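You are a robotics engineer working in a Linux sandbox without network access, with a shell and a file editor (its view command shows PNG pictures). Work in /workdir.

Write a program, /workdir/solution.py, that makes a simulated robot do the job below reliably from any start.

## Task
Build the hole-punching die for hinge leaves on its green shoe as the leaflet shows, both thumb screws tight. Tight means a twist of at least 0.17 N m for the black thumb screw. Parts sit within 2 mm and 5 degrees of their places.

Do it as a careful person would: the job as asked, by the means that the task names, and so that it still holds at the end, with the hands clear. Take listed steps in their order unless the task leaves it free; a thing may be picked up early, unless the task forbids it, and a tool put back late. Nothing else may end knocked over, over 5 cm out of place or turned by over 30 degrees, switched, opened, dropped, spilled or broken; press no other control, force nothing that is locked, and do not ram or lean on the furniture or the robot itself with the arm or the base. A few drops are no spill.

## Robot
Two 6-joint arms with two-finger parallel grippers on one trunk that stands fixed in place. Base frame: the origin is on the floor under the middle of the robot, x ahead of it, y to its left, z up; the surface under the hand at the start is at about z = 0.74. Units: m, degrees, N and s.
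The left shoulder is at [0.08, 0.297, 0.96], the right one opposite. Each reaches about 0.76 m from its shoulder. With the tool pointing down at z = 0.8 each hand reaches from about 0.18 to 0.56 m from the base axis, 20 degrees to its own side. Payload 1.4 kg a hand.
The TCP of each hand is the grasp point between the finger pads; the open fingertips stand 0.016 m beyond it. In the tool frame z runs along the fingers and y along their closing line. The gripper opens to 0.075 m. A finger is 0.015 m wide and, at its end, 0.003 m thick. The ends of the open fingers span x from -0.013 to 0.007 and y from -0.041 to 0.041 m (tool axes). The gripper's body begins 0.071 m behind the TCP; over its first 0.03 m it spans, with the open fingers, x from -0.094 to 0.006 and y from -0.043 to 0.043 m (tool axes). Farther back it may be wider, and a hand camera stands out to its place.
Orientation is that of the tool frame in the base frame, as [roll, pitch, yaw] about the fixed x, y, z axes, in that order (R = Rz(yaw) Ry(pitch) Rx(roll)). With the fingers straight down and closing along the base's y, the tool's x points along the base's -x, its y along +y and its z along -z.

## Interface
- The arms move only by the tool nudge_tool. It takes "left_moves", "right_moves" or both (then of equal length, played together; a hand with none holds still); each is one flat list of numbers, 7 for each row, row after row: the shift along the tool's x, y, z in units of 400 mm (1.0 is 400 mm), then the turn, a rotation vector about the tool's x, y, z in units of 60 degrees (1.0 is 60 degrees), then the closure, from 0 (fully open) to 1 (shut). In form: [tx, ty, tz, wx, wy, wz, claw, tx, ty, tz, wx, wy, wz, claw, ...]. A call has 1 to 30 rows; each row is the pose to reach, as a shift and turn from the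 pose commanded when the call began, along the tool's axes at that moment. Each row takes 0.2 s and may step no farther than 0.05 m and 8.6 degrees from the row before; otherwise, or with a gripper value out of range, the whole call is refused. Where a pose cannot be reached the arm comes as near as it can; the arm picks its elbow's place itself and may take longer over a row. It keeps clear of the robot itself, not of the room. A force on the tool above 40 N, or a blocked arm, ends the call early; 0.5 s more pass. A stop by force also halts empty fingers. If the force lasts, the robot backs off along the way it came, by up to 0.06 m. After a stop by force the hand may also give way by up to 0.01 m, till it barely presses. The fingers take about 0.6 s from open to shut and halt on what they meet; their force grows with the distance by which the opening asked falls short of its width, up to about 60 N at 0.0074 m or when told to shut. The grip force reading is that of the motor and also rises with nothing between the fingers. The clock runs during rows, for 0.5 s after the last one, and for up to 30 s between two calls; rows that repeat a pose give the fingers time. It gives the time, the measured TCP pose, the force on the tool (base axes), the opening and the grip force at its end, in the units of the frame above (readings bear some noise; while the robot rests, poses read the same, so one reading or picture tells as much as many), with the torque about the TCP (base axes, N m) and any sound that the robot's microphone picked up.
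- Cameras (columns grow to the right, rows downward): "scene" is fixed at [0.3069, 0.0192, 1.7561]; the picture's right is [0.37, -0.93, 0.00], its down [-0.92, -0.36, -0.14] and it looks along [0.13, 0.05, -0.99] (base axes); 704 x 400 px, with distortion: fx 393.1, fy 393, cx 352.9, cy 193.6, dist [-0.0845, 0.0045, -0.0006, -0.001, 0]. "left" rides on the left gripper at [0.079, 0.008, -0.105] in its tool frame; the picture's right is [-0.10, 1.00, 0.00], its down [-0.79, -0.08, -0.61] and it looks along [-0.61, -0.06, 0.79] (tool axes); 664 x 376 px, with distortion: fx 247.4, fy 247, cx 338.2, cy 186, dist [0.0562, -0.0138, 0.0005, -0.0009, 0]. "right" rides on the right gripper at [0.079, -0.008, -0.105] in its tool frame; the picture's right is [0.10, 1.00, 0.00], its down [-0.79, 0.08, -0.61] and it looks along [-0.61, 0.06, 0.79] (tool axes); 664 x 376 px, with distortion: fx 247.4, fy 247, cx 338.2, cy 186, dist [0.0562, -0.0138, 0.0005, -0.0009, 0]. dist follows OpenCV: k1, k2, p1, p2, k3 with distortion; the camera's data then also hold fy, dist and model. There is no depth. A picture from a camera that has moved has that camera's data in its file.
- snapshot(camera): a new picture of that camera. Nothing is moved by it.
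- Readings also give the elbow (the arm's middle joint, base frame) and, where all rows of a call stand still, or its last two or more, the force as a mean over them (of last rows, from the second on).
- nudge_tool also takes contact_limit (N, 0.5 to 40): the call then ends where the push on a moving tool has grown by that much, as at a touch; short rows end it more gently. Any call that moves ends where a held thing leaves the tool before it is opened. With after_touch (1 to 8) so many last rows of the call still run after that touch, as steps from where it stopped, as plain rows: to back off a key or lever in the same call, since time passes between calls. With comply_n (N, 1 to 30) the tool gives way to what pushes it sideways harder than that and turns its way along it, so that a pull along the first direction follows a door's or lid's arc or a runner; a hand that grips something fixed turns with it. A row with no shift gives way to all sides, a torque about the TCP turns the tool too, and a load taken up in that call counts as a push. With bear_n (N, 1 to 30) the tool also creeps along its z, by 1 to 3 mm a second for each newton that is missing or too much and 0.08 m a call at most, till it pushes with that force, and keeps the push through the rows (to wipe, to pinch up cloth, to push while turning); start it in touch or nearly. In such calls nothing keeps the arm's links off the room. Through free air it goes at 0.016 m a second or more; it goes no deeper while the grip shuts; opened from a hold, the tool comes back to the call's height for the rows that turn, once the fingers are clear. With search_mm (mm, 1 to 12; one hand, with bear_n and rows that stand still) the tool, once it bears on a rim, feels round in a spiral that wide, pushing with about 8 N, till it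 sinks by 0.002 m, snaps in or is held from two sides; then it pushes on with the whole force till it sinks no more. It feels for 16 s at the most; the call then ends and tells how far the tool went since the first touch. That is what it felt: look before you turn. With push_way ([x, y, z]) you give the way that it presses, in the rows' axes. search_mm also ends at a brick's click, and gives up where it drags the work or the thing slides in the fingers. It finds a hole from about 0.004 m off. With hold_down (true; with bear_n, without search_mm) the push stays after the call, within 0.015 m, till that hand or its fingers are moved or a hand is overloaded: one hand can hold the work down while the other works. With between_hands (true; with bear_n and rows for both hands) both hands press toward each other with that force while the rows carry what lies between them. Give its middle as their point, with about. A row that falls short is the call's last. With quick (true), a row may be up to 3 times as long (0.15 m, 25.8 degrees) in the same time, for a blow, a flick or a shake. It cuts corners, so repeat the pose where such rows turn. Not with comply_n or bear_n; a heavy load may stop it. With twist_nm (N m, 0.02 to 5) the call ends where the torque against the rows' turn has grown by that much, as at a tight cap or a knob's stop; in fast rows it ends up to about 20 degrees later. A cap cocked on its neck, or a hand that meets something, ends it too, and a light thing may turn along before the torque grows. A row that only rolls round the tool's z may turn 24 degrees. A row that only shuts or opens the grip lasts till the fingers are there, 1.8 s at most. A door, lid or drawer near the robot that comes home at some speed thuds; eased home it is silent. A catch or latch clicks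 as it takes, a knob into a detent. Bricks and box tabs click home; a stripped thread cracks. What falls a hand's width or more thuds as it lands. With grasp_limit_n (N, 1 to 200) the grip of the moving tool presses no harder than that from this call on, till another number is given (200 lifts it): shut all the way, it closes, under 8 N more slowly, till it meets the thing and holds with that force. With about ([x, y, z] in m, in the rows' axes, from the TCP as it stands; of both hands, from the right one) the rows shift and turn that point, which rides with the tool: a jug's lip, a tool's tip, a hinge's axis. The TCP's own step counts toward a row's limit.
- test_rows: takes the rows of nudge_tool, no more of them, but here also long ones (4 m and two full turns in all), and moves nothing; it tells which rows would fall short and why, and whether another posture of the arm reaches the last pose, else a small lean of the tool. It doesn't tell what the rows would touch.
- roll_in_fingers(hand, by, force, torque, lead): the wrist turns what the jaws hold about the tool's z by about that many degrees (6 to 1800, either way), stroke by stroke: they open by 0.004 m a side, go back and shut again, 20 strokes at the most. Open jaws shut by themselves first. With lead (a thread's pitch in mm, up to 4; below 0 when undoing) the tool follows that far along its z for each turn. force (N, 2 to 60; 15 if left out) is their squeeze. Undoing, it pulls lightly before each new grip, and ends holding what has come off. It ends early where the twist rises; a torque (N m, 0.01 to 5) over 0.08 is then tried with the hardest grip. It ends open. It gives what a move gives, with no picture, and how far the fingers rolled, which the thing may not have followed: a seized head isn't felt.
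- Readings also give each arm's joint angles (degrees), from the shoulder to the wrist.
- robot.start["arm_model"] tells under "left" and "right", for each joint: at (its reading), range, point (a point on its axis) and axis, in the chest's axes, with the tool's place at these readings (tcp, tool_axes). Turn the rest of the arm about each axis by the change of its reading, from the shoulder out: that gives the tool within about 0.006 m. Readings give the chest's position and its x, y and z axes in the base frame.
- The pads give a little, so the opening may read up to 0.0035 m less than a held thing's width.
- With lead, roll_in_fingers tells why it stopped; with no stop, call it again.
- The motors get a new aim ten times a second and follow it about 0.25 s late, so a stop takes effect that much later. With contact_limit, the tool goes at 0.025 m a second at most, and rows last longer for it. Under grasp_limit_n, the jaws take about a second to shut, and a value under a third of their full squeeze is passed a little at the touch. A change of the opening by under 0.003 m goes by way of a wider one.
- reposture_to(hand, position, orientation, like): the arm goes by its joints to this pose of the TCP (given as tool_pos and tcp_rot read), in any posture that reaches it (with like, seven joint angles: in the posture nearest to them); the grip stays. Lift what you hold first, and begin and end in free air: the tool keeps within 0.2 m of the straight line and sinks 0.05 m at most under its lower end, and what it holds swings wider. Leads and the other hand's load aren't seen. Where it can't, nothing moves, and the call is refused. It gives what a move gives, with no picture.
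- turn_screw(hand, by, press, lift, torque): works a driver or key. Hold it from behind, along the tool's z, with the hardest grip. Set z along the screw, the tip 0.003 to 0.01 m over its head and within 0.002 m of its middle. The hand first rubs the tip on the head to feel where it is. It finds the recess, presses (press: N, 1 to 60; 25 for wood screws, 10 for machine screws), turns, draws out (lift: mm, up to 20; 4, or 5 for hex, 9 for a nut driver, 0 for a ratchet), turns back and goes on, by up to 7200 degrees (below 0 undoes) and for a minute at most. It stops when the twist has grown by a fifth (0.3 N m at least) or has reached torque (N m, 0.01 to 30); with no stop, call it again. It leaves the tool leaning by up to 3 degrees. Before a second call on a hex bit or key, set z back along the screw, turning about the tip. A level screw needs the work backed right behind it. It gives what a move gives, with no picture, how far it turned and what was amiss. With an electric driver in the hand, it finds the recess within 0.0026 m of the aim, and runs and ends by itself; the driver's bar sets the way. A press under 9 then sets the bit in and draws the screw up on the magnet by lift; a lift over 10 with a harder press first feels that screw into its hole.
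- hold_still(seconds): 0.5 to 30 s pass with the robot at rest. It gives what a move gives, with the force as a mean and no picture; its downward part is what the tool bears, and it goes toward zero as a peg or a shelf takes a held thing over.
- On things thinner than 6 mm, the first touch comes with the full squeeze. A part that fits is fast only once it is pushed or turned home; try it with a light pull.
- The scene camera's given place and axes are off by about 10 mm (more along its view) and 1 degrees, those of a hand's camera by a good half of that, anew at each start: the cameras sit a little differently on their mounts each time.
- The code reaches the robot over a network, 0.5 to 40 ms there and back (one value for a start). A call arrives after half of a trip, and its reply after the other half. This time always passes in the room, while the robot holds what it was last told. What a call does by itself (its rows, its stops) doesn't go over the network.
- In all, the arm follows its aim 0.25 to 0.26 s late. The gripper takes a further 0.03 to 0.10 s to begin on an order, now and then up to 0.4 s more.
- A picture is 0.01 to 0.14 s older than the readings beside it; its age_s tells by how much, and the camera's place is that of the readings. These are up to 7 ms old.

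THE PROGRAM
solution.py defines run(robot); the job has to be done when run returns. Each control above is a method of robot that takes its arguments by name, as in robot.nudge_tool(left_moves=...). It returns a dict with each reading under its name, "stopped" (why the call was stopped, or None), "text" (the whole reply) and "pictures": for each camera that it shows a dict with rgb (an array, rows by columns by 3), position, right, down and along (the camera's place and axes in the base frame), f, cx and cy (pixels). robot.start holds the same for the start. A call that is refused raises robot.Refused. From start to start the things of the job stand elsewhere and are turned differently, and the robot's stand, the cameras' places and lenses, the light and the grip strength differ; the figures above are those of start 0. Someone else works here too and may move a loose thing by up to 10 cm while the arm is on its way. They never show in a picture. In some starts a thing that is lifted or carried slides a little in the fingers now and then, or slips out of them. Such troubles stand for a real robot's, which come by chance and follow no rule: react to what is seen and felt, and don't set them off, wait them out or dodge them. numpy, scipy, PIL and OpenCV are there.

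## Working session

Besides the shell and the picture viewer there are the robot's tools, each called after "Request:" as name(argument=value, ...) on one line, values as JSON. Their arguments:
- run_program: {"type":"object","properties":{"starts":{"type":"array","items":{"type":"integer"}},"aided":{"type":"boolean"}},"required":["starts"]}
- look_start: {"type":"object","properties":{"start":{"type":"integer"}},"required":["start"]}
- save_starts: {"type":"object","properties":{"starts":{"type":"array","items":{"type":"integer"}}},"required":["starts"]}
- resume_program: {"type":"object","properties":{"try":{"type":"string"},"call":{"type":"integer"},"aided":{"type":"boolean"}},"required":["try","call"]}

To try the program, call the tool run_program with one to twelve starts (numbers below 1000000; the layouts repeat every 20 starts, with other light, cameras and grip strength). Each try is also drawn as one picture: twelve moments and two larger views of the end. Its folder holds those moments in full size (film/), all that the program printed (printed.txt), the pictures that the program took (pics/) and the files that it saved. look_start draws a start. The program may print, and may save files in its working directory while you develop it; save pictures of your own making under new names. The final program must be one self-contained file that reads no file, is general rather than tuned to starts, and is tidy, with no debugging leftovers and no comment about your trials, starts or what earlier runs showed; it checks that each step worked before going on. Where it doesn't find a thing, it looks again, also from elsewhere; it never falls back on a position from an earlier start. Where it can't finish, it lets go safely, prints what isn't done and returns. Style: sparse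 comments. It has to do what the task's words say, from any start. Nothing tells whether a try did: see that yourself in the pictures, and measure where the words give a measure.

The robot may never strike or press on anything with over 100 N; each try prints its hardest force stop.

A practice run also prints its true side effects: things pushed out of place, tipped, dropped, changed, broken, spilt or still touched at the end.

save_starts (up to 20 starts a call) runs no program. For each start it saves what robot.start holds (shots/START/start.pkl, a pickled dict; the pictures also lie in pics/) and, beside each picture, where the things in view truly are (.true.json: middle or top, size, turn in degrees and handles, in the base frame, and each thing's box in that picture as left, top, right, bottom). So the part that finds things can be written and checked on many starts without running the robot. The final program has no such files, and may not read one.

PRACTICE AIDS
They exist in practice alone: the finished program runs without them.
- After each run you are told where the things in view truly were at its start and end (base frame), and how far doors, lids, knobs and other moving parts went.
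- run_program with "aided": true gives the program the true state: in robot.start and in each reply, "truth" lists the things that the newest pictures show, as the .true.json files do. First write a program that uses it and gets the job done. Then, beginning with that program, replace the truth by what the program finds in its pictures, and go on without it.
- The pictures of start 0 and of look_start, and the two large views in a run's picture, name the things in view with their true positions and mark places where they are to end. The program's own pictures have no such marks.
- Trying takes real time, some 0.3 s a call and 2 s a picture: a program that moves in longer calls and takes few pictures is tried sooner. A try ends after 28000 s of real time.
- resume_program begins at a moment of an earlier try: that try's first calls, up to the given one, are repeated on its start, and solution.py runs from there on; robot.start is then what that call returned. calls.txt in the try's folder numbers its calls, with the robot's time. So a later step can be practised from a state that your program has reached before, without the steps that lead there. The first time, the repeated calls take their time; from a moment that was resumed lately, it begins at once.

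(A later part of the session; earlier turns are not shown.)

```bash
cd /workdir; cat src/a_geo.py
```

```text
"""Builds the hole-punching die: dowels, die plate, bushes, pillars, springs, punch plate, punches, top plate, screws.

One Kalman filter holds the errors of both arms and the poses of all things. It is fed by fitting the things'
edges to the pictures of the hand cameras. Lengths are in m, joint angles in degrees.
"""
import cv2
import numpy as np
from scipy.spatial import ConvexHull
from scipy.spatial.transform import Rotation

MM = 1e-3
DEG = np.pi / 180
EYE = np.eye(3)
UP = EYE[2]
TABLE = 0.74
norm = np.linalg.norm


# ---------------------------------------------------------------- geometry

def skew(v):
    return np.array([[0, -v[2], v[1]], [v[2], 0, -v[0]], [-v[1], v[0], 0]])


def cross(a, b):
    return np.stack([a[..., 1] * b[..., 2] - a[..., 2] * b[..., 1], a[..., 2] * b[..., 0] - a[..., 0] * b[..., 2],
                     a[..., 0] * b[..., 1] - a[..., 1] * b[..., 0]], -1)


def unit(v):
    return v / (norm(v, axis=-1, keepdims=True) + 1e-12)


def rot(v):
    return cv2.Rodrigues(np.asarray(v, float))[0]


def apply(R, v):
    return (R @ np.asarray(v)[..., None])[..., 0]


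def rotvec(R):
    return Rotation.from_matrix(R).as_rotvec()


def turned(axis, degrees):
    """Turns about the x, y or z axis (0, 1, 2) by one angle or by a stack of them."""
    a = np.asarray(degrees)[..., None, None] * DEG
    K = skew(EYE[axis])
    return EYE + np.sin(a) * K + (1 - np.cos(a)) * (K @ K)


def yawed(degrees):
    return turned(2, degrees)


def bearing(v):
    return np.arctan2(v[..., 1], v[..., 0]) / DEG


def lean(v):
    """The angle between a direction and straight up."""
    return np.arccos(np.clip(v[..., 2], -1, 1)) / DEG


def wrap(angle, period=360):
    return (angle + period / 2) % period - period / 2


def swing(a, b):
    """The shortest rotation vector that turns direction a into b."""
    axis = cross(a, b)
    return unit(axis) * np.arctan2(norm(axis), a @ b)


def lever(r):
    """Carries a twist (shift, turn) over to the point that lies r farther on."""
    A = np.eye(6)
    A[:3, 3:] = -skew(r)
    return A


def twice(R):
    return np.kron(np.eye(2), R)


def tool_axes(heading, tilt):
    """Fingers down, then swung by tilt toward heading; they close on a level line."""
    return yawed(heading) @ turned(1, -tilt) @ np.diag([-1., 1, -1])


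# ---------------------------------------------------------------- kinematics

JOINT_LOW = np.array([-148, -88, 24, -88, 2, -118.])
JOINT_HIGH = np.array([173, 118, 175, 85, 178, 118.])
LINK_MASS = np.array([1.47, .98, .47, .4, .7])


def forward(side, q):
    """Tool pose, and a point and the direction of each joint axis. side is 1 for left, -1 for right."""
    points = np.array([[.06, 0, .96], [.08, 0, .96], [.08, 0, 1.224], [.02, 0, 1.469], [.02, 0, 1.543],
                       [.02, 0, 1.543], [.064, -.1663 * side, 1.543]]) + [0, .3 * side, 0]
    axes = np.array([[0, 0, -side], [0, 1, 0], [0, 1, 0], [0, 1, 0], [-side, 0, 0], [0, 1, 0.]])
    R, p = EYE, np.zeros(3)
    for i in range(6):
        r = rot(axes[i] * q[i] * DEG)
        points[i], axes[i], p, R = R @ points[i] + p, R @ axes[i], p + R @ (points[i] - r @ points[i]), R @ r
    return R @ points[6] + p, R @ np.array([[1, 0, 0], [0, 0, -side], [0, side, 0]]), points[:6], axes


def inverse(side, p, R):
    """Joint angles for a tool pose, or for a stack of poses; nan where it is out of reach."""
    x, z = R[..., 0], R[..., 2]
    wrist = p - .044 * x - .1663 * z - [.06, .3 * side, .96]
    a = np.arctan2(wrist[..., 1], wrist[..., 0])
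    out = np.stack([np.cos(a), np.sin(a), 0 * a], -1)
    pitch = np.arctan2((z * out).sum(-1), z[..., 2]) % (2 * np.pi)
    r = (wrist * out).sum(-1) - .02 - .074 * np.sin(pitch)
    h = wrist[..., 2] - .074 * np.cos(pitch)
    upper, fore = .264, np.hypot(.06, .245)
    c = (r * r + h * h - upper ** 2 - fore ** 2) / (2 * upper * fore)
    bend = np.where(abs(c) <= 1, np.arccos(np.clip(c, -1, 1)), np.nan)
    q2 = np.arctan2(r, h) - np.arctan2(fore * np.sin(bend), upper + fore * np.cos(bend))
    q3 = bend + np.arctan2(.06, .245)
    q5 = np.arccos(np.clip(-side * cross(out, z)[..., 2], -1, 1))
    x0 = np.cos(pitch)[..., None] * out - np.sin(pitch)[..., None] * UP
    q6 = np.arctan2((cross(x0, x) * z).sum(-1), (x0 * x).sum(-1))
    return np.stack([-side * a, q2, q3, pitch - q2 - q3, q5, -side * q6], -1) / DEG


def joint_room(q):
    """Degrees left to the nearest joint limit."""
    return np.nan_to_num(np.minimum(q - JOINT_LOW, JOINT_HIGH - q).min(-1), nan=-99)


def jacobian(p, points, axes):
    """Twist of the tool at p for one degree of each joint."""
    return np.vstack([cross(axes, p - points).T, axes.T]) * DEG


def gravity_torque(R, points, axes):
    centres = np.vstack([(points[1:4] + points[2:5]) / 2, points[4] + np.outer([.02, .08], R[:, 2])])
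    moments = cross(centres[None] - points[:, None], np.outer(LINK_MASS, -9.8 * UP)[None])
    return np.triu((moments * axes[:, None]).sum(-1), -1).sum(1)


# ---------------------------------------------------------------- shapes

def segment(a, b, step):
    a, b = np.array(a, float), np.array(b, float)
    n = max(1, round(norm(b - a) / step))
    return np.c_[a + np.outer((np.arange(n) + .5) / n, b - a), np.tile((b - a) / n, (n, 1))]


def circle(x, y, z, r, n):
    a = (np.arange(n) + .5) * 2 * np.pi / n
    c, s = r * np.cos(a), r * np.sin(a)
    return np.c_[x + c, y + s, z + 0 * a, -s * 2 * np.pi / n, c * 2 * np.pi / n, 0 * a]


def rectangle(hx, hy, z, step, y=0):
    c = [(hx, y - hy, z), (hx, y + hy, z), (-hx, y + hy, z), (-hx, y - hy, z)]
    return np.vstack([segment(c[i - 1], c[i], step) for i in range(4)])


def corners(xs, ys, zs):
    return np.array([[x, y, z] for x in xs for y in ys for z in zs], float)


class Solid:
    """A convex piece, from its corners in mm."""

    def __init__(self, points):
        self.points = np.array(points, float) * MM
        planes = np.unique(ConvexHull(self.points).equations.round(5), axis=0)
        self.normals, self.offsets = planes[:, :3], planes[:, 3]
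        self.centre = self.points.mean(0)
        self.radius = norm(self.points - self.centre, axis=1).max()

    def distance(self, X):
        return (X @ self.normals.T + self.offsets).max(-1)

    def hides(self, eye, X, margin):
        rays = X - eye
        hidden = norm(cross(unit(rays), self.centre - eye), axis=1) < self.radius + 2 * abs(margin)
        if hidden.any():
            slope = rays[hidden] @ self.normals.T + 1e-12
            t = (margin - self.offsets - self.normals @ eye) / slope
            enter = np.where(slope < 0, t, 0).max(1).clip(0)
            hidden[hidden] = enter < np.where(slope > 0, t, 1).min(1).clip(None, 1)
        return hidden


def block(hx, hy, z0, z1, y=0):
    return Solid(corners((-hx, hx), (y - hy, y + hy), (z0, z1)))


class Shape:
    """Solids, and edges given as rows of a point and a step along the edge, in mm."""
    round = False

    def __init__(self, solids, edges, holes=(), mass=0.):
        self.solids, self.mass = solids, mass
        rims = [circle(x, y, z, r, int(8 + 2 * r)) for x, y, z, r in holes]
        self.lines = np.vstack(list(edges) + rims) * MM
        self.is_hole = np.arange(len(self.lines)) >= sum(map(len, edges))
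        self.points = points = np.vstack([s.points for s in solids])
        self.height = points[:, 2].max()
        self.centre = (points.min(0) + points.max(0)) / 2
        self.reach = norm(points - self.centre, axis=1).max()

    def edges(self, eye):
        return self.lines, self.is_hole

    def sketch(self, eyes):
        """A few edges for each of many eyes, which of them show, and the turn about z that they need."""
        thin = len(self.lines) // 60 + 1
        lines, solid = self.lines[::thin] * np.repeat([1, thin], 3), self.solids[0]
        on_face = abs(lines[:, :3] @ solid.normals.T + solid.offsets) < 1e-5
        facing = eyes @ solid.normals.T + solid.offsets > 0
        return lines[None].astype(np.float32), (facing @ on_face.T) | ~on_face.any(1), np.zeros(len(eyes))

    def quarters(self, points, steps, eye):
        """How much each edge point counts for each of four parts of the outline."""
        return np.array([(points[:, 0] * a > 0) & (points[:, 1] * b > 0) for a in (1, -1) for b in (1, -1)])

    def lowest(self, R):
        return (self.points @ R[..., 2, :, None]).min((-1, -2))

    def resting(self, R):
        """Where the origin lies when the middle is over a point on which the shape rests."""
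        return -(R @ self.centre) * [1, 1, 0] - self.lowest(R)[..., None] * UP


class Plate(Shape):
    def __init__(self, width, length, height, holes, mass):
        hx, hy = width / 2, length / 2
        edges = [rectangle(hx, hy, height, 4), rectangle(hx, hy, 0, 6)]
        edges += [segment(c, c + UP * height, 4) for c in corners((-hx, hx), (-hy, hy), (0,))]
        rims = [(0, y, height, r) for at, r in holes for y in {at, -at}]
        super().__init__([block(hx, hy, 0, height)], edges, rims, mass)
        self.width, self.length = width * MM, length * MM


class Turned(Shape):
    """A part that is round about its z, from pieces (r0, z0, r1, z1) and the heights of its crisp rims."""
    round = True

    def __init__(self, pieces, crisp, mass, bore=0):
        profile = np.array([(0, pieces[0][1])] + [p for piece in pieces for p in (piece[:2], piece[2:])] + [(0, pieces[-1][3])])
        profile = profile[np.r_[True, norm(np.diff(profile, axis=0), axis=1) > 0]]
        faces = unit(np.diff(profile, axis=0))[:, ::-1] * [1, -1]
        rims, sides = [], []
        for (r, z), before, after in zip(profile[1:-1], faces[:-1], faces[1:]):
            if before[0] * after[1] - before[1] * after[0] > 0:
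                rims.append(circle(0, 0, z, r, int(8 + 2.5 * r)))
                sides += [np.r_[before, after, z in crisp]] * len(rims[-1])
        groups = np.split(np.array(pieces), [i + 1 for i in range(len(pieces) - 1) if pieces[i + 1][0] > pieces[i][2]])
        solids = [Solid(np.vstack([circle(0, 0, z, r, 12)[:, :3] for r, z in group.reshape(-1, 2)])) for group in groups]
        super().__init__(solids, rims, [(0, 0, pieces[-1][3], bore)] if bore else (), mass)
        self.sides = np.array(sides + [(0, 1, 0, 1, 1)] * (len(self.lines) - len(sides)))
        self.flanks = np.vstack([segment((r0, 0, z0), (r1, 0, z1), 1.8) for r0, z0, r1, z1 in pieces]) * MM
        self.pieces = np.array(pieces) * MM
        self.radius = self.pieces[:, ::2].max()
        self.width = 2 * self.radius
        self.shaft = self.pieces[self.pieces[:, 1] < .015, ::2].max()
        self.even = self.shaft == self.radius
        self.girth = np.r_[self.pieces.reshape(-1, 2), self.flanks[::4, [0, 2]]] - [0, self.height / 2]
        self.sketches = np.array([self.outline_from(level) for level in np.arange(-82.5, 90, 15)], np.float32)

    def outline_from(self, elevation, count=28):
        eye = self.centre + .25 * np.array([np.cos(elevation * DEG), 0, np.sin(elevation * DEG)])
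        lines = self.edges(eye)[0]
        lines = lines[~np.any([solid.hides(eye, lines[:, :3], -.2 * MM) for solid in self.solids], 0)]
        length = norm(cross(lines[:, 3:], unit(eye - self.centre)), axis=1)
        chosen = np.searchsorted(length.cumsum(), (np.arange(count) + .5) * length.sum() / count)
        return np.c_[lines[chosen, :3], lines[chosen, 3:] * (length.sum() / count / length[chosen])[:, None]]

    def sketch(self, eyes):
        level = (np.arcsin(unit(eyes - self.centre)[:, 2]) / DEG + 90) // 15
        return self.sketches[level.astype(int)], True, np.arctan2(eyes[:, 1], eyes[:, 0])

    def quarters(self, points, steps, eye):
        """The two flanks, the top and the foot."""
        aside, level = cross(unit(eye * [1, 1, 0]), unit(points * [1, 1, 0]))[:, 2], points[:, 2] / self.height
        rim = (1 - 1.3 * aside ** 2).clip(0) * (abs(steps[:, 2]) < 1e-5)
        return np.array([aside.clip(0) ** 2, aside.clip(None, 0) ** 2, rim * (level > .9), rim * (level < .1)])

    def laid(self, relief, middles, headings):
        """The poses in which it lies on what is under it, with its middle over these points."""
        r, s = self.girth.T
        h = relief.height(middles[:, None] + s[:, None] * yawed(headings)[:, None, :, 0]) + r
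        slopes = (h[:, None, s > 0] - h[:, s < 0, None]) / (s[s > 0] - s[s < 0, None])
        levels = (h[:, s < 0, None] - slopes * s[s < 0, None]).reshape(len(h), -1)
        slope = slopes.reshape(len(h), -1)[np.arange(len(h)), levels.argmax(1)]
        R = yawed(headings) @ turned(1, 90 - np.arctan(slope) / DEG)
        return np.c_[middles[:, :2], levels.max(1)] - R @ self.centre, R

    def edges(self, eye):
        sight = eye - self.lines[:, :3]
        sight = np.c_[(sight[:, :2] * unit(self.lines[:, :2])).sum(1), sight[:, 2]]
        first, second = ((sight * self.sides[:, k:k + 2]).sum(1) > 0 for k in (0, 2))
        shown = (first != second) | first & (self.sides[:, 4] > 0)
        lines = [self.lines[shown]]
        r, _, z, dr, _, dz = self.flanks.T
        opening = np.arccos(np.clip((r + dr / dz * (eye[2] - z)) / norm(eye[:2]), -1, 1))
        for sign in (1, -1):
            a = np.arctan2(eye[1], eye[0]) + sign * opening
            c, s = np.cos(a), np.sin(a)
            lines.append(np.c_[r * c, r * s, z, dr * c, dr * s, dz][abs(np.sin(opening)) > .3])
        lines = np.vstack(lines)
        return lines, np.r_[self.is_hole[shown], np.zeros(len(lines) - shown.sum(), bool)]


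SHOE_TOP = 0.762
FIXTURES = {'shoe': SHOE_TOP, 'rack': .763, 'tray': .758, 'leaflet': TABLE}
RACK_HOLES = [(0, -25, 4.6), (0, 25, 4.6), (0, 75, 4.6), (-52, -5, 4.6), (-52, 60, 4.6),
              (50, -80, 5), (50, -35, 5), (50, 15, 7), (50, 75, 7)]
SHAPES = {
    'shoe': Shape([block(40, 98, -22, 0), block(50, 125, -22, -17)]
                  + [Solid(block(7, 7, -17, -11).points / MM + c) for c in corners((-37, 37), (-112, 112), (0,))],
                  [rectangle(40, 98, 0, 6), rectangle(50, 125, -17, 8), rectangle(40, 98, -17, 10)],
                  [(0, y, 0, r) for at, r in ((0, 2.65), (26, 2.65), (46, 3.9), (72, 5.95)) for y in {at, -at}]),
    'rack': Shape([block(76, 104, -23, 0)], [rectangle(76, 104, 0, 8), rectangle(76, 104, -23, 12)],
                  [(x, y, 0, r) for x, y, r in RACK_HOLES[:5]]),
    'tray': Shape([block(117.5, 100, -18, -12), block(103, 5, -12, 0, 35), block(103, 5, -12, 0, -35)],
                  [rectangle(117.5, 100, -12, 10), rectangle(103, 5, 0, 10, 35), rectangle(103, 5, 0, 10, -35)]),
    'leaflet': Shape([Solid(np.vstack([corners((0, 280), (-212, 212), (0,)), corners((140,), (-212, 212), (263,))]))],
                     [segment((0, -212, 0), (0, 212, 0), 10)] + [segment((0, y, 0), (94, y, 176.6), 10) for y in (-212, 212)]),
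    'dowel': Turned([(2.4, 0, 4, 1.6), (4, 1.6, 4, 34.4), (4, 34.4, 2.4, 36)], [], .014),
    'pillar': Turned([(4.3, 0, 6, 1.7), (6, 1.7, 6, 90.3), (6, 90.3, 4.3, 92)], [], .08),
    'bush': Turned([(6.3, 0, 6.9, .7), (6.9, .7, 6.9, 19)], [19], .02, 3),
    'spring': Turned([(10, .4, 11.3, 2.4), (11.3, 2.4, 11.3, 43.4), (11.3, 43.4, 10, 45.4)], [], .04),
    'punch': Turned([(2.5, 0, 2.5, 6), (2.5, 6, 4, 9.5), (4, 9.5, 4, 33), (6, 33, 6, 40.4), (6, 40.4, 5.4, 41)], [41], .018),
    'screw': Turned([(3, 0, 4, 1.2), (4, 1.2, 4, 20), (7, 20, 7, 29), (12.15, 29, 12.15, 38), (12.15, 38, 11.3, 39)], [20], .03),
    'die plate': Plate(40, 114, 10, ((0, 7.2), (26, 7.2), (46, 4.2)), .3),
    'punch plate': Plate(42, 174, 10, ((0, 4.2), (26, 4.2), (46, 3.5), (72, 6.3)), .2),
    'top plate': Plate(42, 174, 15, ((46, 4.3), (72, 6.3)), .3),
}

# One finger in mm, y outward from its pad.
FINGER_OUTLINE = np.array([[-54.8, 2.3, -40], [-34.1, 1.1, -15], [-7, -.1, 16], [4.5, -.1, 16], [6, .2, 16],
                           [6, 2.7, 16], [5.6, 7.8, -10.5], [5.6, 22.1, -45]])
FINGER_SECTIONS = [corners((-7, 6), (0, 2.8), (16,)), corners((-30, 6), (0, 7.8), (-10.5,)),
                   corners((-84, 6), (0, 33), (-71,))]
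PADS = np.array([0, 0, 10 * MM])
FINGER_SOLIDS = {sign: [Solid(np.vstack(FINGER_SECTIONS[i:i + 2]) * [1, sign, 1]) for i in (0, 1)] for sign in (1, -1)}


class Relief:
    """The height of the things over a patch of the table."""

    def __init__(self, bodies, centre=(.5, 0), half=(.45, .7), cell=3 * MM, floor=TABLE):
        self.cell, self.corner = cell, np.array(centre[:2]) - half
        self.size = (2 * np.array(half) / cell).astype(int)
        self.maps = {0: np.full(self.size, floor, np.float32)}
        for body in bodies:
            p, R, _ = body.pose()
            for solid in body.shape.solids:
                self.add(solid, p, R)

    def cells(self, X):
        return ((X[..., :2] - self.corner) / self.cell + .5).astype(np.int32).clip(0, self.size - 1)

    def add(self, solid, p, R):
        cells = self.cells(solid.points @ R.T + p)
        (i0, j0), (i1, j1) = cells.min(0), cells.max(0) + 1
        x, y = np.ogrid[i0:i1, j0:j1]
        top, bottom = np.inf, -np.inf
        for n, d in zip(solid.normals @ R.T, solid.offsets):
            room = -d - n[0] * (x * self.cell + self.corner[0] - p[0]) - n[1] * (y * self.cell + self.corner[1] - p[1])
            if n[2] > -1e-6:
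                top = np.minimum(top, room / max(n[2], 1e-6))
            else:
                bottom = np.maximum(bottom, room / n[2])
        patch = self.maps[0][i0:i1, j0:j1]
        patch[:] = np.where(top >= bottom, np.maximum(patch, top + p[2]), patch)

    def height(self, X, margin=0):
        """The greatest height within margin of each point."""
        k = round(margin / self.cell)
        if k not in self.maps:
            self.maps[k] = cv2.dilate(self.maps[0], cv2.getStructuringElement(cv2.MORPH_ELLIPSE, (2 * k + 1,) * 2))
        cells = self.cells(X)
        return self.maps[k][cells[..., 0], cells[..., 1]]
```

```bash
cd /workdir; cat lib/ed.py; cat lib/final.py; cat w/dev_solution.py; cat lib/dbg.py; cat w/s.sh; cat w/pl.py; ls runs | tail -30
```

```text
import re
def sub(f,a,b,n=1):
    f='/workdir/src/'+f; s=open(f).read(); assert s.count(a)>=1,(f,a); assert n==0 or s.count(a)==1,('many',a); open(f,'w').write(s.replace(a,b))
def redef(f,name,text,cls=None):
    """replace the def/class `name` (method if cls given) by text; text='' deletes"""
    f='/workdir/src/'+f; L=open(f).read().split('\n'); ind='    ' if cls else ''
    start=next(i for i,l in enumerate(L) if re.match(r'class %s\b'%cls,l)) if cls else 0
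    i=next(i for i in range(start,len(L)) if re.match(ind+r'(def|class) %s\b'%name,L[i]))
    j=i+1
    while j<len(L) and (not L[j].strip() or L[j].startswith(ind+' ')): j+=1
    k=j
    while not L[k-1].strip(): k-=1
    new=text.strip('\n').split('\n') if text else []
    open(f,'w').write('\n'.join(L[:i]+new+(L[k:] if text else L[j:])))
import sys; sys.path.insert(0,'/workdir/lib'); import build,re
t=''.join(l for l in build.text().splitlines(True) if not l.rstrip().endswith('# DEV'))
assert 'dev(' not in t; compile(t,'solution.py','exec'); open('/workdir/w/final.py','w').write(t); print(len(t.splitlines()),'lines')
import sys,os; sys.path.insert(0,'/workdir/lib')
from dbg import *
def sabotage():
    old=Job.advance; done=[]
    def advance(s):
        if not done and s.shoe and s.open_seats() and s.open_seats()[0][0]=='punch' and not any(a.held for a in s.arms):
            done.append(1); g=s.world.all('pillar')[0]; seat=g.seat; print('SABOTAGE')
            arm=s.fetch([g],seat); p,R,_=arm.tool()
            arm.follow(arm.line((p+.028*UP,R,.004)),2); arm.follow(arm.line((p+[.008,.002,.028],R,.004)),2)
            arm.bear(arm.line((p+[.008,.002,.012],R,.004))); arm.ease(); s.let_go(arm)
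            g.p,g.R=seat.home(); g.loosen(2,2); g.tie(s.shoe,seat.point,[1.2,1.2,.3],1); s.suspects|=set(s.world.all('pillar'))
        return old(s)
    Job.advance=advance
def run(robot):
    if int(os.getcwd().split('start')[-1]) in (102,110): sabotage()
    dev_run(robot)
import os; os.environ['OMP_NUM_THREADS']='1'; os.environ['OPENBLAS_NUM_THREADS']='1'
import pickle,time,numpy as np,cv2,build
cv2.setNumThreads(1)
M=build.load()
from main import *
np.set_printoptions(precision=3,suppress=True,linewidth=170)
NAMES={'guide pillar':'pillar','dowel':'dowel','red die spring':'spring','black die plate':'die plate','gold die bush':'bush','hole punch':'punch','silver punch plate':'punch plate','blue top plate':'top plate','black thumb screw':'screw'}
def grid(ims,n,name='/workdir/w/a.png',s=1):
    ims=[np.ascontiguousarray(i) for i in ims]
    ims=[np.dstack([i]*3) if i.ndim==2 else i for i in ims]
    h=max(i.shape[0] for i in ims); w=max(i.shape[1] for i in ims)
    ims=[np.pad(i,((0,h-i.shape[0]),(0,w-i.shape[1]),(0,0))) for i in ims]
    while len(ims)%n: ims.append(np.zeros_like(ims[0]))
    g=np.vstack([np.hstack(ims[i:i+n]) for i in range(0,len(ims),n)])
    if s!=1: g=cv2.resize(g,None,fx=s,fy=s,interpolation=cv2.INTER_CUBIC if s>1 else cv2.INTER_AREA)
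    cv2.imwrite(name,g[...,::-1])
def overlay(v,s=2,at=None,half=(80,60),dots=True,gain=1):
    im=cv2.resize(np.clip(v.rgb*float(gain),0,255).astype(np.uint8),None,fx=s,fy=s,interpolation=cv2.INTER_CUBIC)
    for o in v.outlines.values() if dots else []:
        v0=(v.p,v.R); 
        for u in (o.uv+o.shift@o.twist+.5)*s-.5: cv2.circle(im,(int(u[0]*16),int(u[1]*16)),10,(255,0,255) if o.fit>.2 else (255,255,0),-1,cv2.LINE_AA,4)
    if at is not None:
        u=(v.project(at) if len(at)==3 else np.array(at)); u=np.clip(u,half,v.size-half).astype(int)
        im=im[(u[1]-half[1])*s:(u[1]+half[1])*s,(u[0]-half[0])*s:(u[0]+half[0])*s]
    return im
class Log:
    def __init__(s,robot):
        s.r=robot; s.log=[('start',{},robot.start)]; s.start=robot.start; s.Refused=robot.Refused; s.truth=robot.start.get('truth')
    def __getattr__(s,n):
        if n.startswith('__'): raise AttributeError(n)
        def f(**k):
            r=getattr(s.r,n)(**k); s.log.append((n,k,r)); s.truth=r.get('truth') or s.truth; return r
        return f
    def note(s,**k): s.log.append(('note',k,{}))
    def save(s): pickle.dump(s.log,open('log.pkl','wb'))
def seed(world,truth):
    pil=min([t['centre'] for t in truth if t['name']=='guide pillar'],key=lambda c:c[1]); sh=np.array([pil[0]-.03,pil[1]-.295,.762])
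    shoe=world.add('shoe',sh,EYE,.01,.01)
    world.add('rack',sh+[-.02,.28,0],EYE,3,.3); world.add('tray',sh+[-.055,-.26,-.004],EYE,4,.3)
    for t in truth:
        k=NAMES.get(t['name'])
        if not k or t['tilt']>3: continue
        R=yawed(t['yaw']+90) if 'plate' in k else EYE
        world.add(k,np.array(t['centre'])-UP*SHAPES[k].height/2,R,.5,[.2,.2,.6] if t['tilt']==0 else 2)
    return shoe
import hashlib,traceback
Log.__getstate__=lambda s:{}
def key(r): return hashlib.md5(repr((round(r['t'],1),r['left_joint angles'],r['right_joint angles'])).encode()).hexdigest()[:10]
def checkpoint(robot,obj,label=''):
    r=robot.hold_still(seconds=.5); n=sum(x[0] not in('note','start') for x in robot.log)+getattr(robot,'base',0)
    pickle.dump((n,obj),open(f'ck_{n}.pkl','wb')); print(f'[checkpoint {label}: call {n} t={r["t"]} cpu={time.process_time():.0f}]')
def restore(robot):
    robot.base=0
    if robot.start['t']==0: return None
    f='/workdir/runs/%s/ck_%s.pkl'%tuple(open('/workdir/resume.txt').read().split())
    robot.base,obj=pickle.load(open(f,'rb')); w=obj if isinstance(obj,World) else obj.world
    for a in w.arms: a.robot=robot; q=a.state.q; a.read(robot.start); print('resume diff',a.state.q-q)
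    if hasattr(obj,'robot'): obj.robot=robot
    for b in w.bodies: b.shape=SHAPES[b.kind]
    return obj
def keep(robot,v,tag=''):
    robot.note(view=dict(tag=tag,rgb=v.rgb,p=v.p,R=v.R,focal=v.focal,centre=v.centre,dist=v.dist,side=v.arm.name,tool=v.arm.tool(v.state)[:2],
        bodies=[(b.kind,)+b.pose()[:2] for b in v.arm.world.bodies],dots=[(o.body.kind,o.fit,o.uv+o.shift@o.twist) for o in v.outlines.values()]))
def kept(run):
    out=[]
    for n,k,r in pickle.load(open(f'/workdir/runs/{run}/log.pkl','rb')):
        if n=='note' and 'view' in k:
            v=View.__new__(View); v.__dict__.update(k['view']); v.size=np.array(v.rgb.shape[1::-1]); v.cache={}; out.append(v)
    return out
def show(v,s=2,at=None,half=(80,60),dots=True,gain=1):
    im=cv2.resize(np.clip(v.rgb*float(gain),0,255).astype(np.uint8),None,fx=s,fy=s,interpolation=cv2.INTER_CUBIC)
    for k,f,uv in v.dots if dots else []:
        for u in (uv+.5)*s-.5: cv2.circle(im,(int(u[0]*16),int(u[1]*16)),9,(255,0,255) if f>.2 else (255,255,0),-1,cv2.LINE_AA,4)
    if at is not None:
        u=(v.project(np.array(at)) if len(at)==3 else np.array(at)); u=np.clip(u,half,v.size-half).astype(int)
        im=np.ascontiguousarray(im[(u[1]-half[1])*s:(u[1]+half[1])*s,(u[0]-half[0])*s:(u[0]+half[0])*s])
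    cv2.putText(im,v.tag,(3,14),0,.45,(255,255,0),1,cv2.LINE_AA)
    return im

class Quiet:
    """send prints to out.txt so that the tool reply stays short"""
    def __enter__(s):
        import sys; s.old=sys.stdout; sys.stdout=open('out.txt','w',buffering=1)
    def __exit__(s,*a):
        import sys; sys.stdout.close(); sys.stdout=s.old

def replay_survey(run):
    log=pickle.load(open(f'/workdir/runs/{run}/log.pkl','rb'))
    class Rb: start=log[0][2]
    w=World(); A={n:Arm(Rb,w,n) for n in ('left','right')}; V={n:[] for n in A}
    for n,k,r in log[1:]:
        if n=='nudge_tool':
            for s in A:
                if s+'_moves' in k: A[s].read(r)
        if n=='snapshot' and k['camera'] in A and len(V[k['camera']])<6: V[k['camera']].append(View(r['pictures'][k['camera']],A[k['camera']]))
    T={}
    for n,k,r in log:
        for t in r.get('truth') or []: T[t['name'],tuple(np.round(t['centre'],2))]=t
    return w,V,list(T.values())
def dev(*a): pass
M.dev=dev

STATE={'robot':None,'last':''}
def fmt(x):
    if isinstance(x,Body):
        return inhand(x) if x.holder else '%s %s lean %.1f'%(x.kind,x.p.round(4),lean(x.R[:,2]))
    if isinstance(x,np.ndarray): return np.array2string(x,precision=3 if abs(x).max()<1 and abs(x).max()>.3 and len(x)==3 and x[2]>.7 else 1,floatmode='fixed',sign=' ')
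    if isinstance(x,(float,np.floating)): return '%.2f'%x
    if isinstance(x,list): return '['+' '.join(map(fmt,x))+']'
    return str(x)
def inhand(b):
    P=b.world.P[b.slot,b.slot]; return 'foot %s axis %s sd %s'%((b.p*1000).round(1),np.degrees(np.arctan2(-b.R[:2,2],-b.R[2,2])).round(1),np.sqrt(np.diag(P))[:3].round(4)*1000)
def now(robot): return next(r['t'] for n,k,r in robot.log[::-1] if 't' in r)
def dev(what,*a):
    robot=STATE['robot']
    if robot is None: return
    if what=='print':
        STATE['last']=' '.join(map(fmt,a)); print('%4.0f'%now(robot),STATE['last'])
    elif what=='views':
        for v in a[0]: keep(robot,v,'%d %s t%.0f'%(sum(n=='note' and 'view' in k for n,k,r in robot.log),v.arm.name[0],now(robot)))
        if a[1]: dev('print','   look',[v.share(a[1]) if a[1] in v.outlines else -1. for v in a[0]],a[1])
    elif what=='checkpoint': checkpoint(robot,*a)
    else: robot.note(**{what:a})
M.dev=dev
def slim(r): return {k:v for k,v in r.items() if k!='pictures'}
Log.save=lambda s: pickle.dump([(n,k,slim(r)) for n,k,r in s.log],open('log.pkl','wb'))
def dev_run(robot,after=None):
    robot=Log(robot); STATE['robot']=robot
    with Quiet():
        try:
            job=restore(robot) or Job(robot)
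            (after or Job.build)(job)
        except Exception: traceback.print_exc(file=sys.stdout)
        print('END t=%.0f cpu=%.0f'%(now(robot),time.process_time()))
    robot.save()
import sys
def dev_run(robot):
    robot=Log(robot); STATE['robot']=robot; t0=time.time()
    with Quiet():
        try: M.run(robot)
        except Exception: traceback.print_exc(file=sys.stdout)
        print('END t=%.0f cpu=%.0f real=%.0f'%(now(robot),time.process_time(),time.time()-t0))
    robot.save()
def checkpoint(robot,obj,label=''):
    n=sum(x[0] not in('note','start') for x in robot.log)
    pickle.dump((n,obj),open(f'ck_{n}.pkl','wb')); print(f'[checkpoint {label}: call {n} t={now(robot)} cpu={time.process_time():.0f}]')

NUM={}
class Cap(BaseException): pass
class Log:
    def __init__(s,robot):
        s.r=robot; s.log=[('start',{},slim(robot.start))]; s.start=robot.start; s.Refused=robot.Refused; s.truth=robot.start.get('truth'); s.n=0; s.cap=CAP; s.shots=0
    def __getattr__(s,n):
        if n.startswith('__'): raise AttributeError(n)
        def f(**k):
            r=getattr(s.r,n)(**k); s.n+=1; s.log.append((n,k,slim(r))); s.truth=r.get('truth') or s.truth
            for c,p in (r.get('pictures') or {}).items(): NUM[id(p['rgb'])]=s.shots; s.log[-1][2]['shot']=s.shots; s.log[-1][2]['lens']={k:v for k,v in p.items() if k!='rgb'}; s.shots+=1
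            if r.get('t',0)>s.cap: s.cap=1e9; raise Cap()
            return r
        return f
    def note(s,**k): s.log.append(('note',k,{}))
    def save(s): pickle.dump(s.log,open('log.pkl','wb'))
    def __getstate__(s): return {}
CAP=3300
def keep(robot,v,tag=''):
    robot.note(view=dict(tag=tag,call=NUM.get(id(v.rgb)),p=v.p,R=v.R,focal=v.focal,centre=v.centre,dist=v.dist,side=v.arm.name,tool=v.arm.tool(v.state)[:2],
        bodies=[(b.kind,)+b.pose()[:2] for b in v.arm.world.bodies],dots=[(o.body.kind,o.fit,(o.uv+o.shift@o.twist).astype(np.float32)) for o in v.outlines.values()]))
class Kept(View):
    @property
    def rgb(s): return s.__dict__['rgb'] if 'rgb' in s.__dict__ else cv2.imread('/workdir/runs/%s/pics/%03d_%s.png'%(s.run,s.call,s.side))[...,::-1].copy()
def kept(run):
    out=[]
    for n,k,r in pickle.load(open(f'/workdir/runs/{run}/log.pkl','rb')):
        if n=='note' and 'view' in k:
            v=Kept.__new__(Kept); v.__dict__.update(k['view']); v.run=run; v.size=np.array([664,376]); v.cache={}; out.append(v)
    return out
def checkpoint(robot,obj,label=''):
    g,obj.grasps=obj.grasps,None
    pickle.dump((robot.n,obj),open(f'ck_{robot.n}.pkl','wb')); obj.grasps=g; print(f'[checkpoint {label}: call {robot.n} t={now(robot)} cpu={time.process_time():.0f}]')
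def verdict(robot,first):
    pil=min([t['centre'] for t in first if t['name']=='guide pillar'],key=lambda c:c[1]); sh=np.array([pil[0]-.03,pil[1]-.295,.762]); o=[]
    for t in robot.snapshot(camera='scene').get('truth') or []:
        k=NAMES.get(t['name'],t['name']); c=(np.array(t['centre'])-sh)/MM
        st=[s for s in STEPS if s[0]==k]
        if st: c-=[0,min(st[0][1],key=lambda y:abs(y-c[1])),(51 if k=='screw' else st[0][2])+SHAPES[k].height/2/MM]
        o.append('%s(%.0f,%.0f,%.0f%s)'%(k[:2]+'P'*('plate' in k),*c,',t%d'%t['tilt'] if t['tilt']>1 else ''))
    print('TRUTH',' '.join(o).replace('-0','0'))
def dev_run(robot,main=None):
    import resource
    robot=Log(robot); STATE['robot']=robot; t0=time.time(); first=robot.truth
    with Quiet():
        try: (main or M.run)(robot)
        except Cap: print('Stopped: CAP')
        except Exception: traceback.print_exc(file=sys.stdout)
        if first: verdict(robot,first)
        print('END t=%.0f cpu=%.0f real=%.0f mem=%.0f'%(now(robot),time.process_time(),time.time()-t0,resource.getrusage(0).ru_maxrss/1e3))
    robot.save()
import functools,glob
@functools.lru_cache(64)
def picfiles(run): return [f for f in sorted(glob.glob(f'/workdir/runs/{run}/pics/*.png'),key=lambda f:int(os.path.basename(f).split('_')[0])) if not os.path.basename(f).startswith('000')]
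def picture(run,k): return cv2.imread(picfiles(run)[k])[...,::-1].copy()
Kept.rgb=property(lambda s:s.__dict__['rgb'] if 'rgb' in s.__dict__ else picture(s.run,s.call))
_dev=dev
def dev(what,*a):
    if what=='tried':
        if a[-1] or a[-2]>.36: _dev('print','  tried',*a)
    else: _dev(what,*a)
M.dev=dev
#!/bin/bash
# short summary of a run
for r in "$@"; do echo "== $r"; awk '/landed/{n++} /lower/{m++} /TAKE/{c=c" "$(NF-3)} /SEEK/{s++} /TROUBLE|Error|^END|Stopped|hand:|^TRUTH|DROPPED/{printf "\n  !%s\n", substr($0,1,150)} /checkpoint/{gsub(/:/,"",$0); printf "%s%s[L%d G%d%s%s] ", $2, ($3=="plate"?"P":""), n, m, c, (s?" S"s:""); n=0; m=0; c=""; s=0}' /workdir/runs/$r/out.txt | grep -v '^$'; done
import sys,glob,pickle,re; import numpy as np
for f in sorted(glob.glob('runs/%s*/out.txt'%sys.argv[1])):
    run=f.split('/')[1]; log=pickle.load(open(f'runs/{run}/log.pkl','rb'))
    T=[(r['t'],r['truth']) for n,k,r in log if r.get('truth') and n=='nudge_tool']
    kind=None; prev=None; s=''
    for l in open(f):
        m=re.match(r'\s*(\d+) TAKE (\w+ plate|\w+)',l)
        if m: 
            kind=m[2]
            if 'plate' in kind: s+='\n  '+kind[:3]+': '
        if not kind or 'plate' not in kind: continue
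        m=re.match(r'\s*(\d+)\s+(landed|pressed|swayed|pushed|seen) \[(.*?)\] (\S+)',l)
        if m:
            t=int(m[1]); tt=min(T,key=lambda x:abs(x[0]-t))[1]; p=[x for x in tt if kind in x['name']]
            tilt=p[0]['tilt'] if p else -1
            if m[2]=='landed': s+=' L'
            elif m[2]=='pushed': s+=' PUSH(t%d)'%tilt
            elif m[2]=='seen': s+='=%.0f'%float(m[4])
            else: s+='%s%.0f(t%d)'%(m[2][0],float(m[4]),tilt)
    print(run,s)
030_start69
030_start70
030_start73
030_start77
030_start78
030_start79
031_start80
031_start82
031_start83
031_start84
031_start86
031_start87
031_start89
031_start91
031_start92
031_start94
031_start95
031_start96
032_start100
032_start101
032_start102
032_start104
032_start105
032_start107
032_start108
032_start110
032_start111
032_start113
032_start117
032_start119
```

```bash
cd /workdir; cp -r src w/src_032; python w/pl.py 032; cat w/bias.py; cat w/tru.py
```

```text
032_start100 
  die:  L Lp1(t1)s0(t1)=0 L=-2 Lp9(t1) PUSH(t1)=15
  pun:  L L L L Lp2(t0)s1(t1)=1 Lp2(t0)s0(t0)=1 Lp2(t0)s1(t0)=1 Lp2(t0)s1(t0)=1 Lp2(t0)s1(t0)=1 Lp2(t0)s1(t0)=1 Lp2(t0)s1(t1)=1 Lp9(t6)s9(t6)s11(t7)=11 Lp2(t1)s1(t1)=1 L L Lp2(t1)s1(t1)=1
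  pun:  L L Lp2(t1)s1(t1)=2 L Lp2(t1)s1(t1)=1 Lp2(t1)s1(t1)=1 Lp2(t0)s9(t6)s12(t7) PUSH(t8)=12
  pun:  Lp2(t0)s1(t1)=1 L L L Lp6(t4)s9(t8)s12(t9)=12
  pun: 
032_start101 
  die:  Lp2(t1)s4(t0) PUSH(t0)=13 Lp1(t1)s5(t4)s10(t4) PUSH(t1)=19
  pun:  L=-1 Lp1(t0)s-0(t1)=0 L L L L L L L L=1 L Lp1(t0)s-1(t0)=-0 L=-0 L=-0 L Lp2(t0)s1(t0)=-0 Lp1(t1)s7(t6)s12(t9)=12
  pun: 
032_start102 
  die:  Lp1(t1)s2(t0)=3 L Lp1(t1)s4(t1) PUSH(t1)=19
  pun:  L=0 L Lp1(t0)s3(t3)=3 Lp1(t0)s10(t2) PUSH(t1)=28
  top:  L L=-2 L Lp7(t1) PUSH(t1)=19
032_start104 
  die:  Lp1(t1)s0(t1)=0 Lp10(t1) PUSH(t1)=19
  pun:  L Lp2(t0)s0(t1)=-0 Lp1(t0)s-0(t1)=-0 Lp1(t0)s-0(t0)=-0 L=-0 Lp7(t5)s7(t6)s8(t6)=7 Lp1(t1)s0(t1)=0 Lp1(t0)s0(t1)=0 L L Lp1(t0)s0(t1)=0 Lp7(t5)s16(t7) PUSH(t1)=29
  top:  L L Lp1(t0)s3(t1)=4 Lp1(t1)s2(t1)=2 Lp2(t1)s2(t1)=3 Lp2(t1)s2(t1)=1 Lp2(t1)s4(t1) PUSH(t1)=21
032_start105 
  die:  Lp7(t0) PUSH(t0)=19
  pun:  Lp15(t1) PUSH(t1)=29
  top:  Lp1(t1)s1(t1)=1 Lp1(t1)s1(t1)=1 Lp6(t0) PUSH(t0)=19
032_start107 
  die:  L Lp-0(t1)s-1(t1)=0 Lp10(t1) PUSH(t1)=19
  pun:  L Lp1(t1)s0(t1)=-0 Lp0(t1)s-0(t1)=-0 Lp23(t2) PUSH(t1)=29
  top: 
  top:  Lp1(t1)s0(t1)=0 Lp0(t1)s-0(t1)=0 Lp1(t1)s-0(t1)=0 Lp1(t1)s0(t1)=0 Lp1(t1)s0(t1)=0 Lp1(t1)s-0(t1)=0 Lp1(t1)s0(t1)=0 Lp10(t0) PUSH(t0)=19
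032_start108 
  die:  Lp-2(t0)s-2(t0)=0 Lp11(t2) PUSH(t0)=19
  pun:  Lp1(t0)s11(t1) PUSH(t0)=29
  top:  L Lp8(t0) PUSH(t0)=19
032_start110 
  die:  Lp13(t1) PUSH(t1)=19
  pun:  Lp1(t0)s2(t2)=3 L Lp1(t0)s1(t0)=1 Lp6(t4)s6(t5)s7(t5)=7 L L Lp2(t0)s0(t0)=1 Lp1(t0)s10(t2) PUSH(t0)=30
  top:  Lp9(t1) PUSH(t1)=20
032_start111 
  die:  L Lp2(t2)s2(t2)=2 Lp2(t1)s1(t1)=1 Lp10(t1) PUSH(t1)=18
  pun:  Lp16(t1) PUSH(t0)=29
  top:  L L Lp6(t1) PUSH(t1)=18
032_start113 
  die:  L Lp6(t1) PUSH(t1)=19
  pun:  L Lp17(t1) PUSH(t0)=29
  top:  L Lp1(t1)s1(t1)=1 Lp9(t0) PUSH(t0)=19
032_start117 
  die: 
  die:  Lp-0(t0)s0(t0)=1 Lp8(t0) PUSH(t0)=19
  pun:  Lp1(t0)s0(t1)=-0 Lp1(t1)s16(t2) PUSH(t0)=29
  top: 
  top:  Lp0(t1)s1(t1)=0 Lp7(t0) PUSH(t0)=19
032_start119 
  die:  Lp1(t1)s0(t1)=-0 Lp1(t1)s0(t0)=0 L Lp1(t0)s0(t0)=0 Lp1(t1)s0(t0)=0 Lp1(t1)s0(t0)=0 Lp1(t1)s-0(t0)=0 Lp1(t1)s0(t1)=0 Lp2(t1)s2(t1)=2 Lp1(t1)s1(t1)=1 Lp1(t1)s1(t1)=1 Lp1(t1)s0(t1)=0 Lp1(t1)s0(t1)=-0 Lp4(t4)s4(t4)s9(t4) PUSH(t1)=19
  top: 
  pun:  L Lp1(t1)s1(t1)=-0 Lp1(t1)s-0(t1)=-0 Lp1(t1)s2(t3)=3 Lp7(t5)s7(t5)s8(t7)=9
  pun:  L L L L Lp1(t1)s1(t1)=0 Lp6(t5)s6(t5)s7(t6)=7 Lp7(t5)s7(t6)s7(t6)=7 Lp6(t5)s6(t6)s7(t6)=7 Lp6(t5)s10(t8)s11(t9)=12 Lp7(t5)s7(t6)s9(t7)=9 Lp1(t1)s0(t1)=-0 Lp1(t1)s0(t1)=-0 L L Lp0(t1)s-0(t1)=-0 Lp1(t1)s0(t1)=-0 L Lp8(t6)s8(t7)s11(t8)=11 Lp14(t10)s14(t10)s14(t10)=14
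# estimated against true offset of a held plate from the shoe / its guides
import sys,glob,pickle; sys.path.insert(0,'/workdir/lib')
import numpy as np
np.set_printoptions(precision=1,suppress=True,sign=' ',floatmode='fixed')
H={'pillar':.092,'dowel':.036}; TH={'die plate':.01,'punch plate':.01,'top plate':.015}
for f in sorted(sum([glob.glob('runs/%s*/log.pkl'%a) for a in sys.argv[1].split(',')],[])):
    log=pickle.load(open(f,'rb')); first=log[0][2]['truth']
    pil=min([t['centre'] for t in first if t['name']=='guide pillar'],key=lambda c:c[1]); sh=np.array([pil[0]-.03,pil[1]-.295,.762])
    truth=None; t=0; seen={}; last=None
    for n,k,r in log:
        if r.get('truth'): truth=r['truth']
        t=r.get('t',t)
        if n=='note' and 'view' in k:
            B=k['view']['bodies']; shoe=[b for b in B if b[0]=='shoe'][0]
            for kind,p,R in B:
                if kind in TH and kind in sys.argv[2] and np.linalg.norm((p-shoe[1])[:2])<.015:
                    g='dowel' if kind=='die plate' else 'pillar'; top=shoe[1][2]-.017+H[g]
                    if p[2]<top-.004 or (kind in seen and len(sys.argv)<4) or last==t: continue
                    seen[kind]=1; last=t
                    G=sorted([b[1]+b[2][:,2]*H[g] for b in B if b[0]==g and abs(b[1][1]-shoe[1][1])<.08 and abs(b[1][0]-shoe[1][0])<.01],key=lambda x:x[1])
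                    T=[x for x in truth if kind in x['name']]; TG=sorted([x for x in truth if g in x['name']],key=lambda x:x['centre'][1])
                    if not T or len(G)!=2: continue
                    mid=p+R[:,2]*TH[kind]/2; tr=np.array(T[0]['centre'])-sh; tr0=tr*1000
                    e_sh=(mid-shoe[1])@shoe[2]*1000; e_g=(mid-np.mean(G,0))@shoe[2]*1000
                    yaw=(np.degrees(np.arctan2((shoe[2].T@R)[1,0],(shoe[2].T@R)[0,0]))+90)%180-90
                    tops=[((x-shoe[1])@shoe[2]*1000)[:2]-[0,s*(72 if g=='pillar' else 46)] for x,s in zip(G,(-1,1))]
                    print(f.split('/')[1][:3],f.split('/')[1][9:].ljust(3),kind[:3],'%4.0f'%t,'true',tr0[:2],'err vs shoe',e_sh[:2]-tr0[:2],'err vs tops',e_g[:2]-tr0[:2],'z %.1f'%(e_sh[2]-tr0[2]),'est tops',*tops,'true tilt',[x['tilt'] for x in TG],'yaw %.1f/%d'%(yaw,(T[0]['yaw'])%180-90),'tilt %.1f/%d'%(np.degrees(np.arccos(R[2,2])),T[0]['tilt']))
# python w/tru.py RUN t0 t1 [names]: truth changes
import sys,pickle; import numpy as np
log=pickle.load(open(f'/workdir/runs/{sys.argv[1]}/log.pkl','rb')); a,b=map(float,sys.argv[2:4]); names=sys.argv[4:]
last=None
for n,k,r in log:
    if 't' in r and a<=r['t']<=b and r.get('truth'):
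        s=' '.join('%s%s t%s y%s'%(t['name'].split()[-2][:3]+t['name'].split()[-1][:3] if ' ' in t['name'] else t['name'],np.round(np.array(t['centre'])*1000).astype(int).tolist(),t['tilt'],t['yaw']) for t in r['truth'] if not names or any(x in t['name'] for x in names))
        if s!=last: print('%.1f'%r['t'],n[:5],s)
        last=s
```

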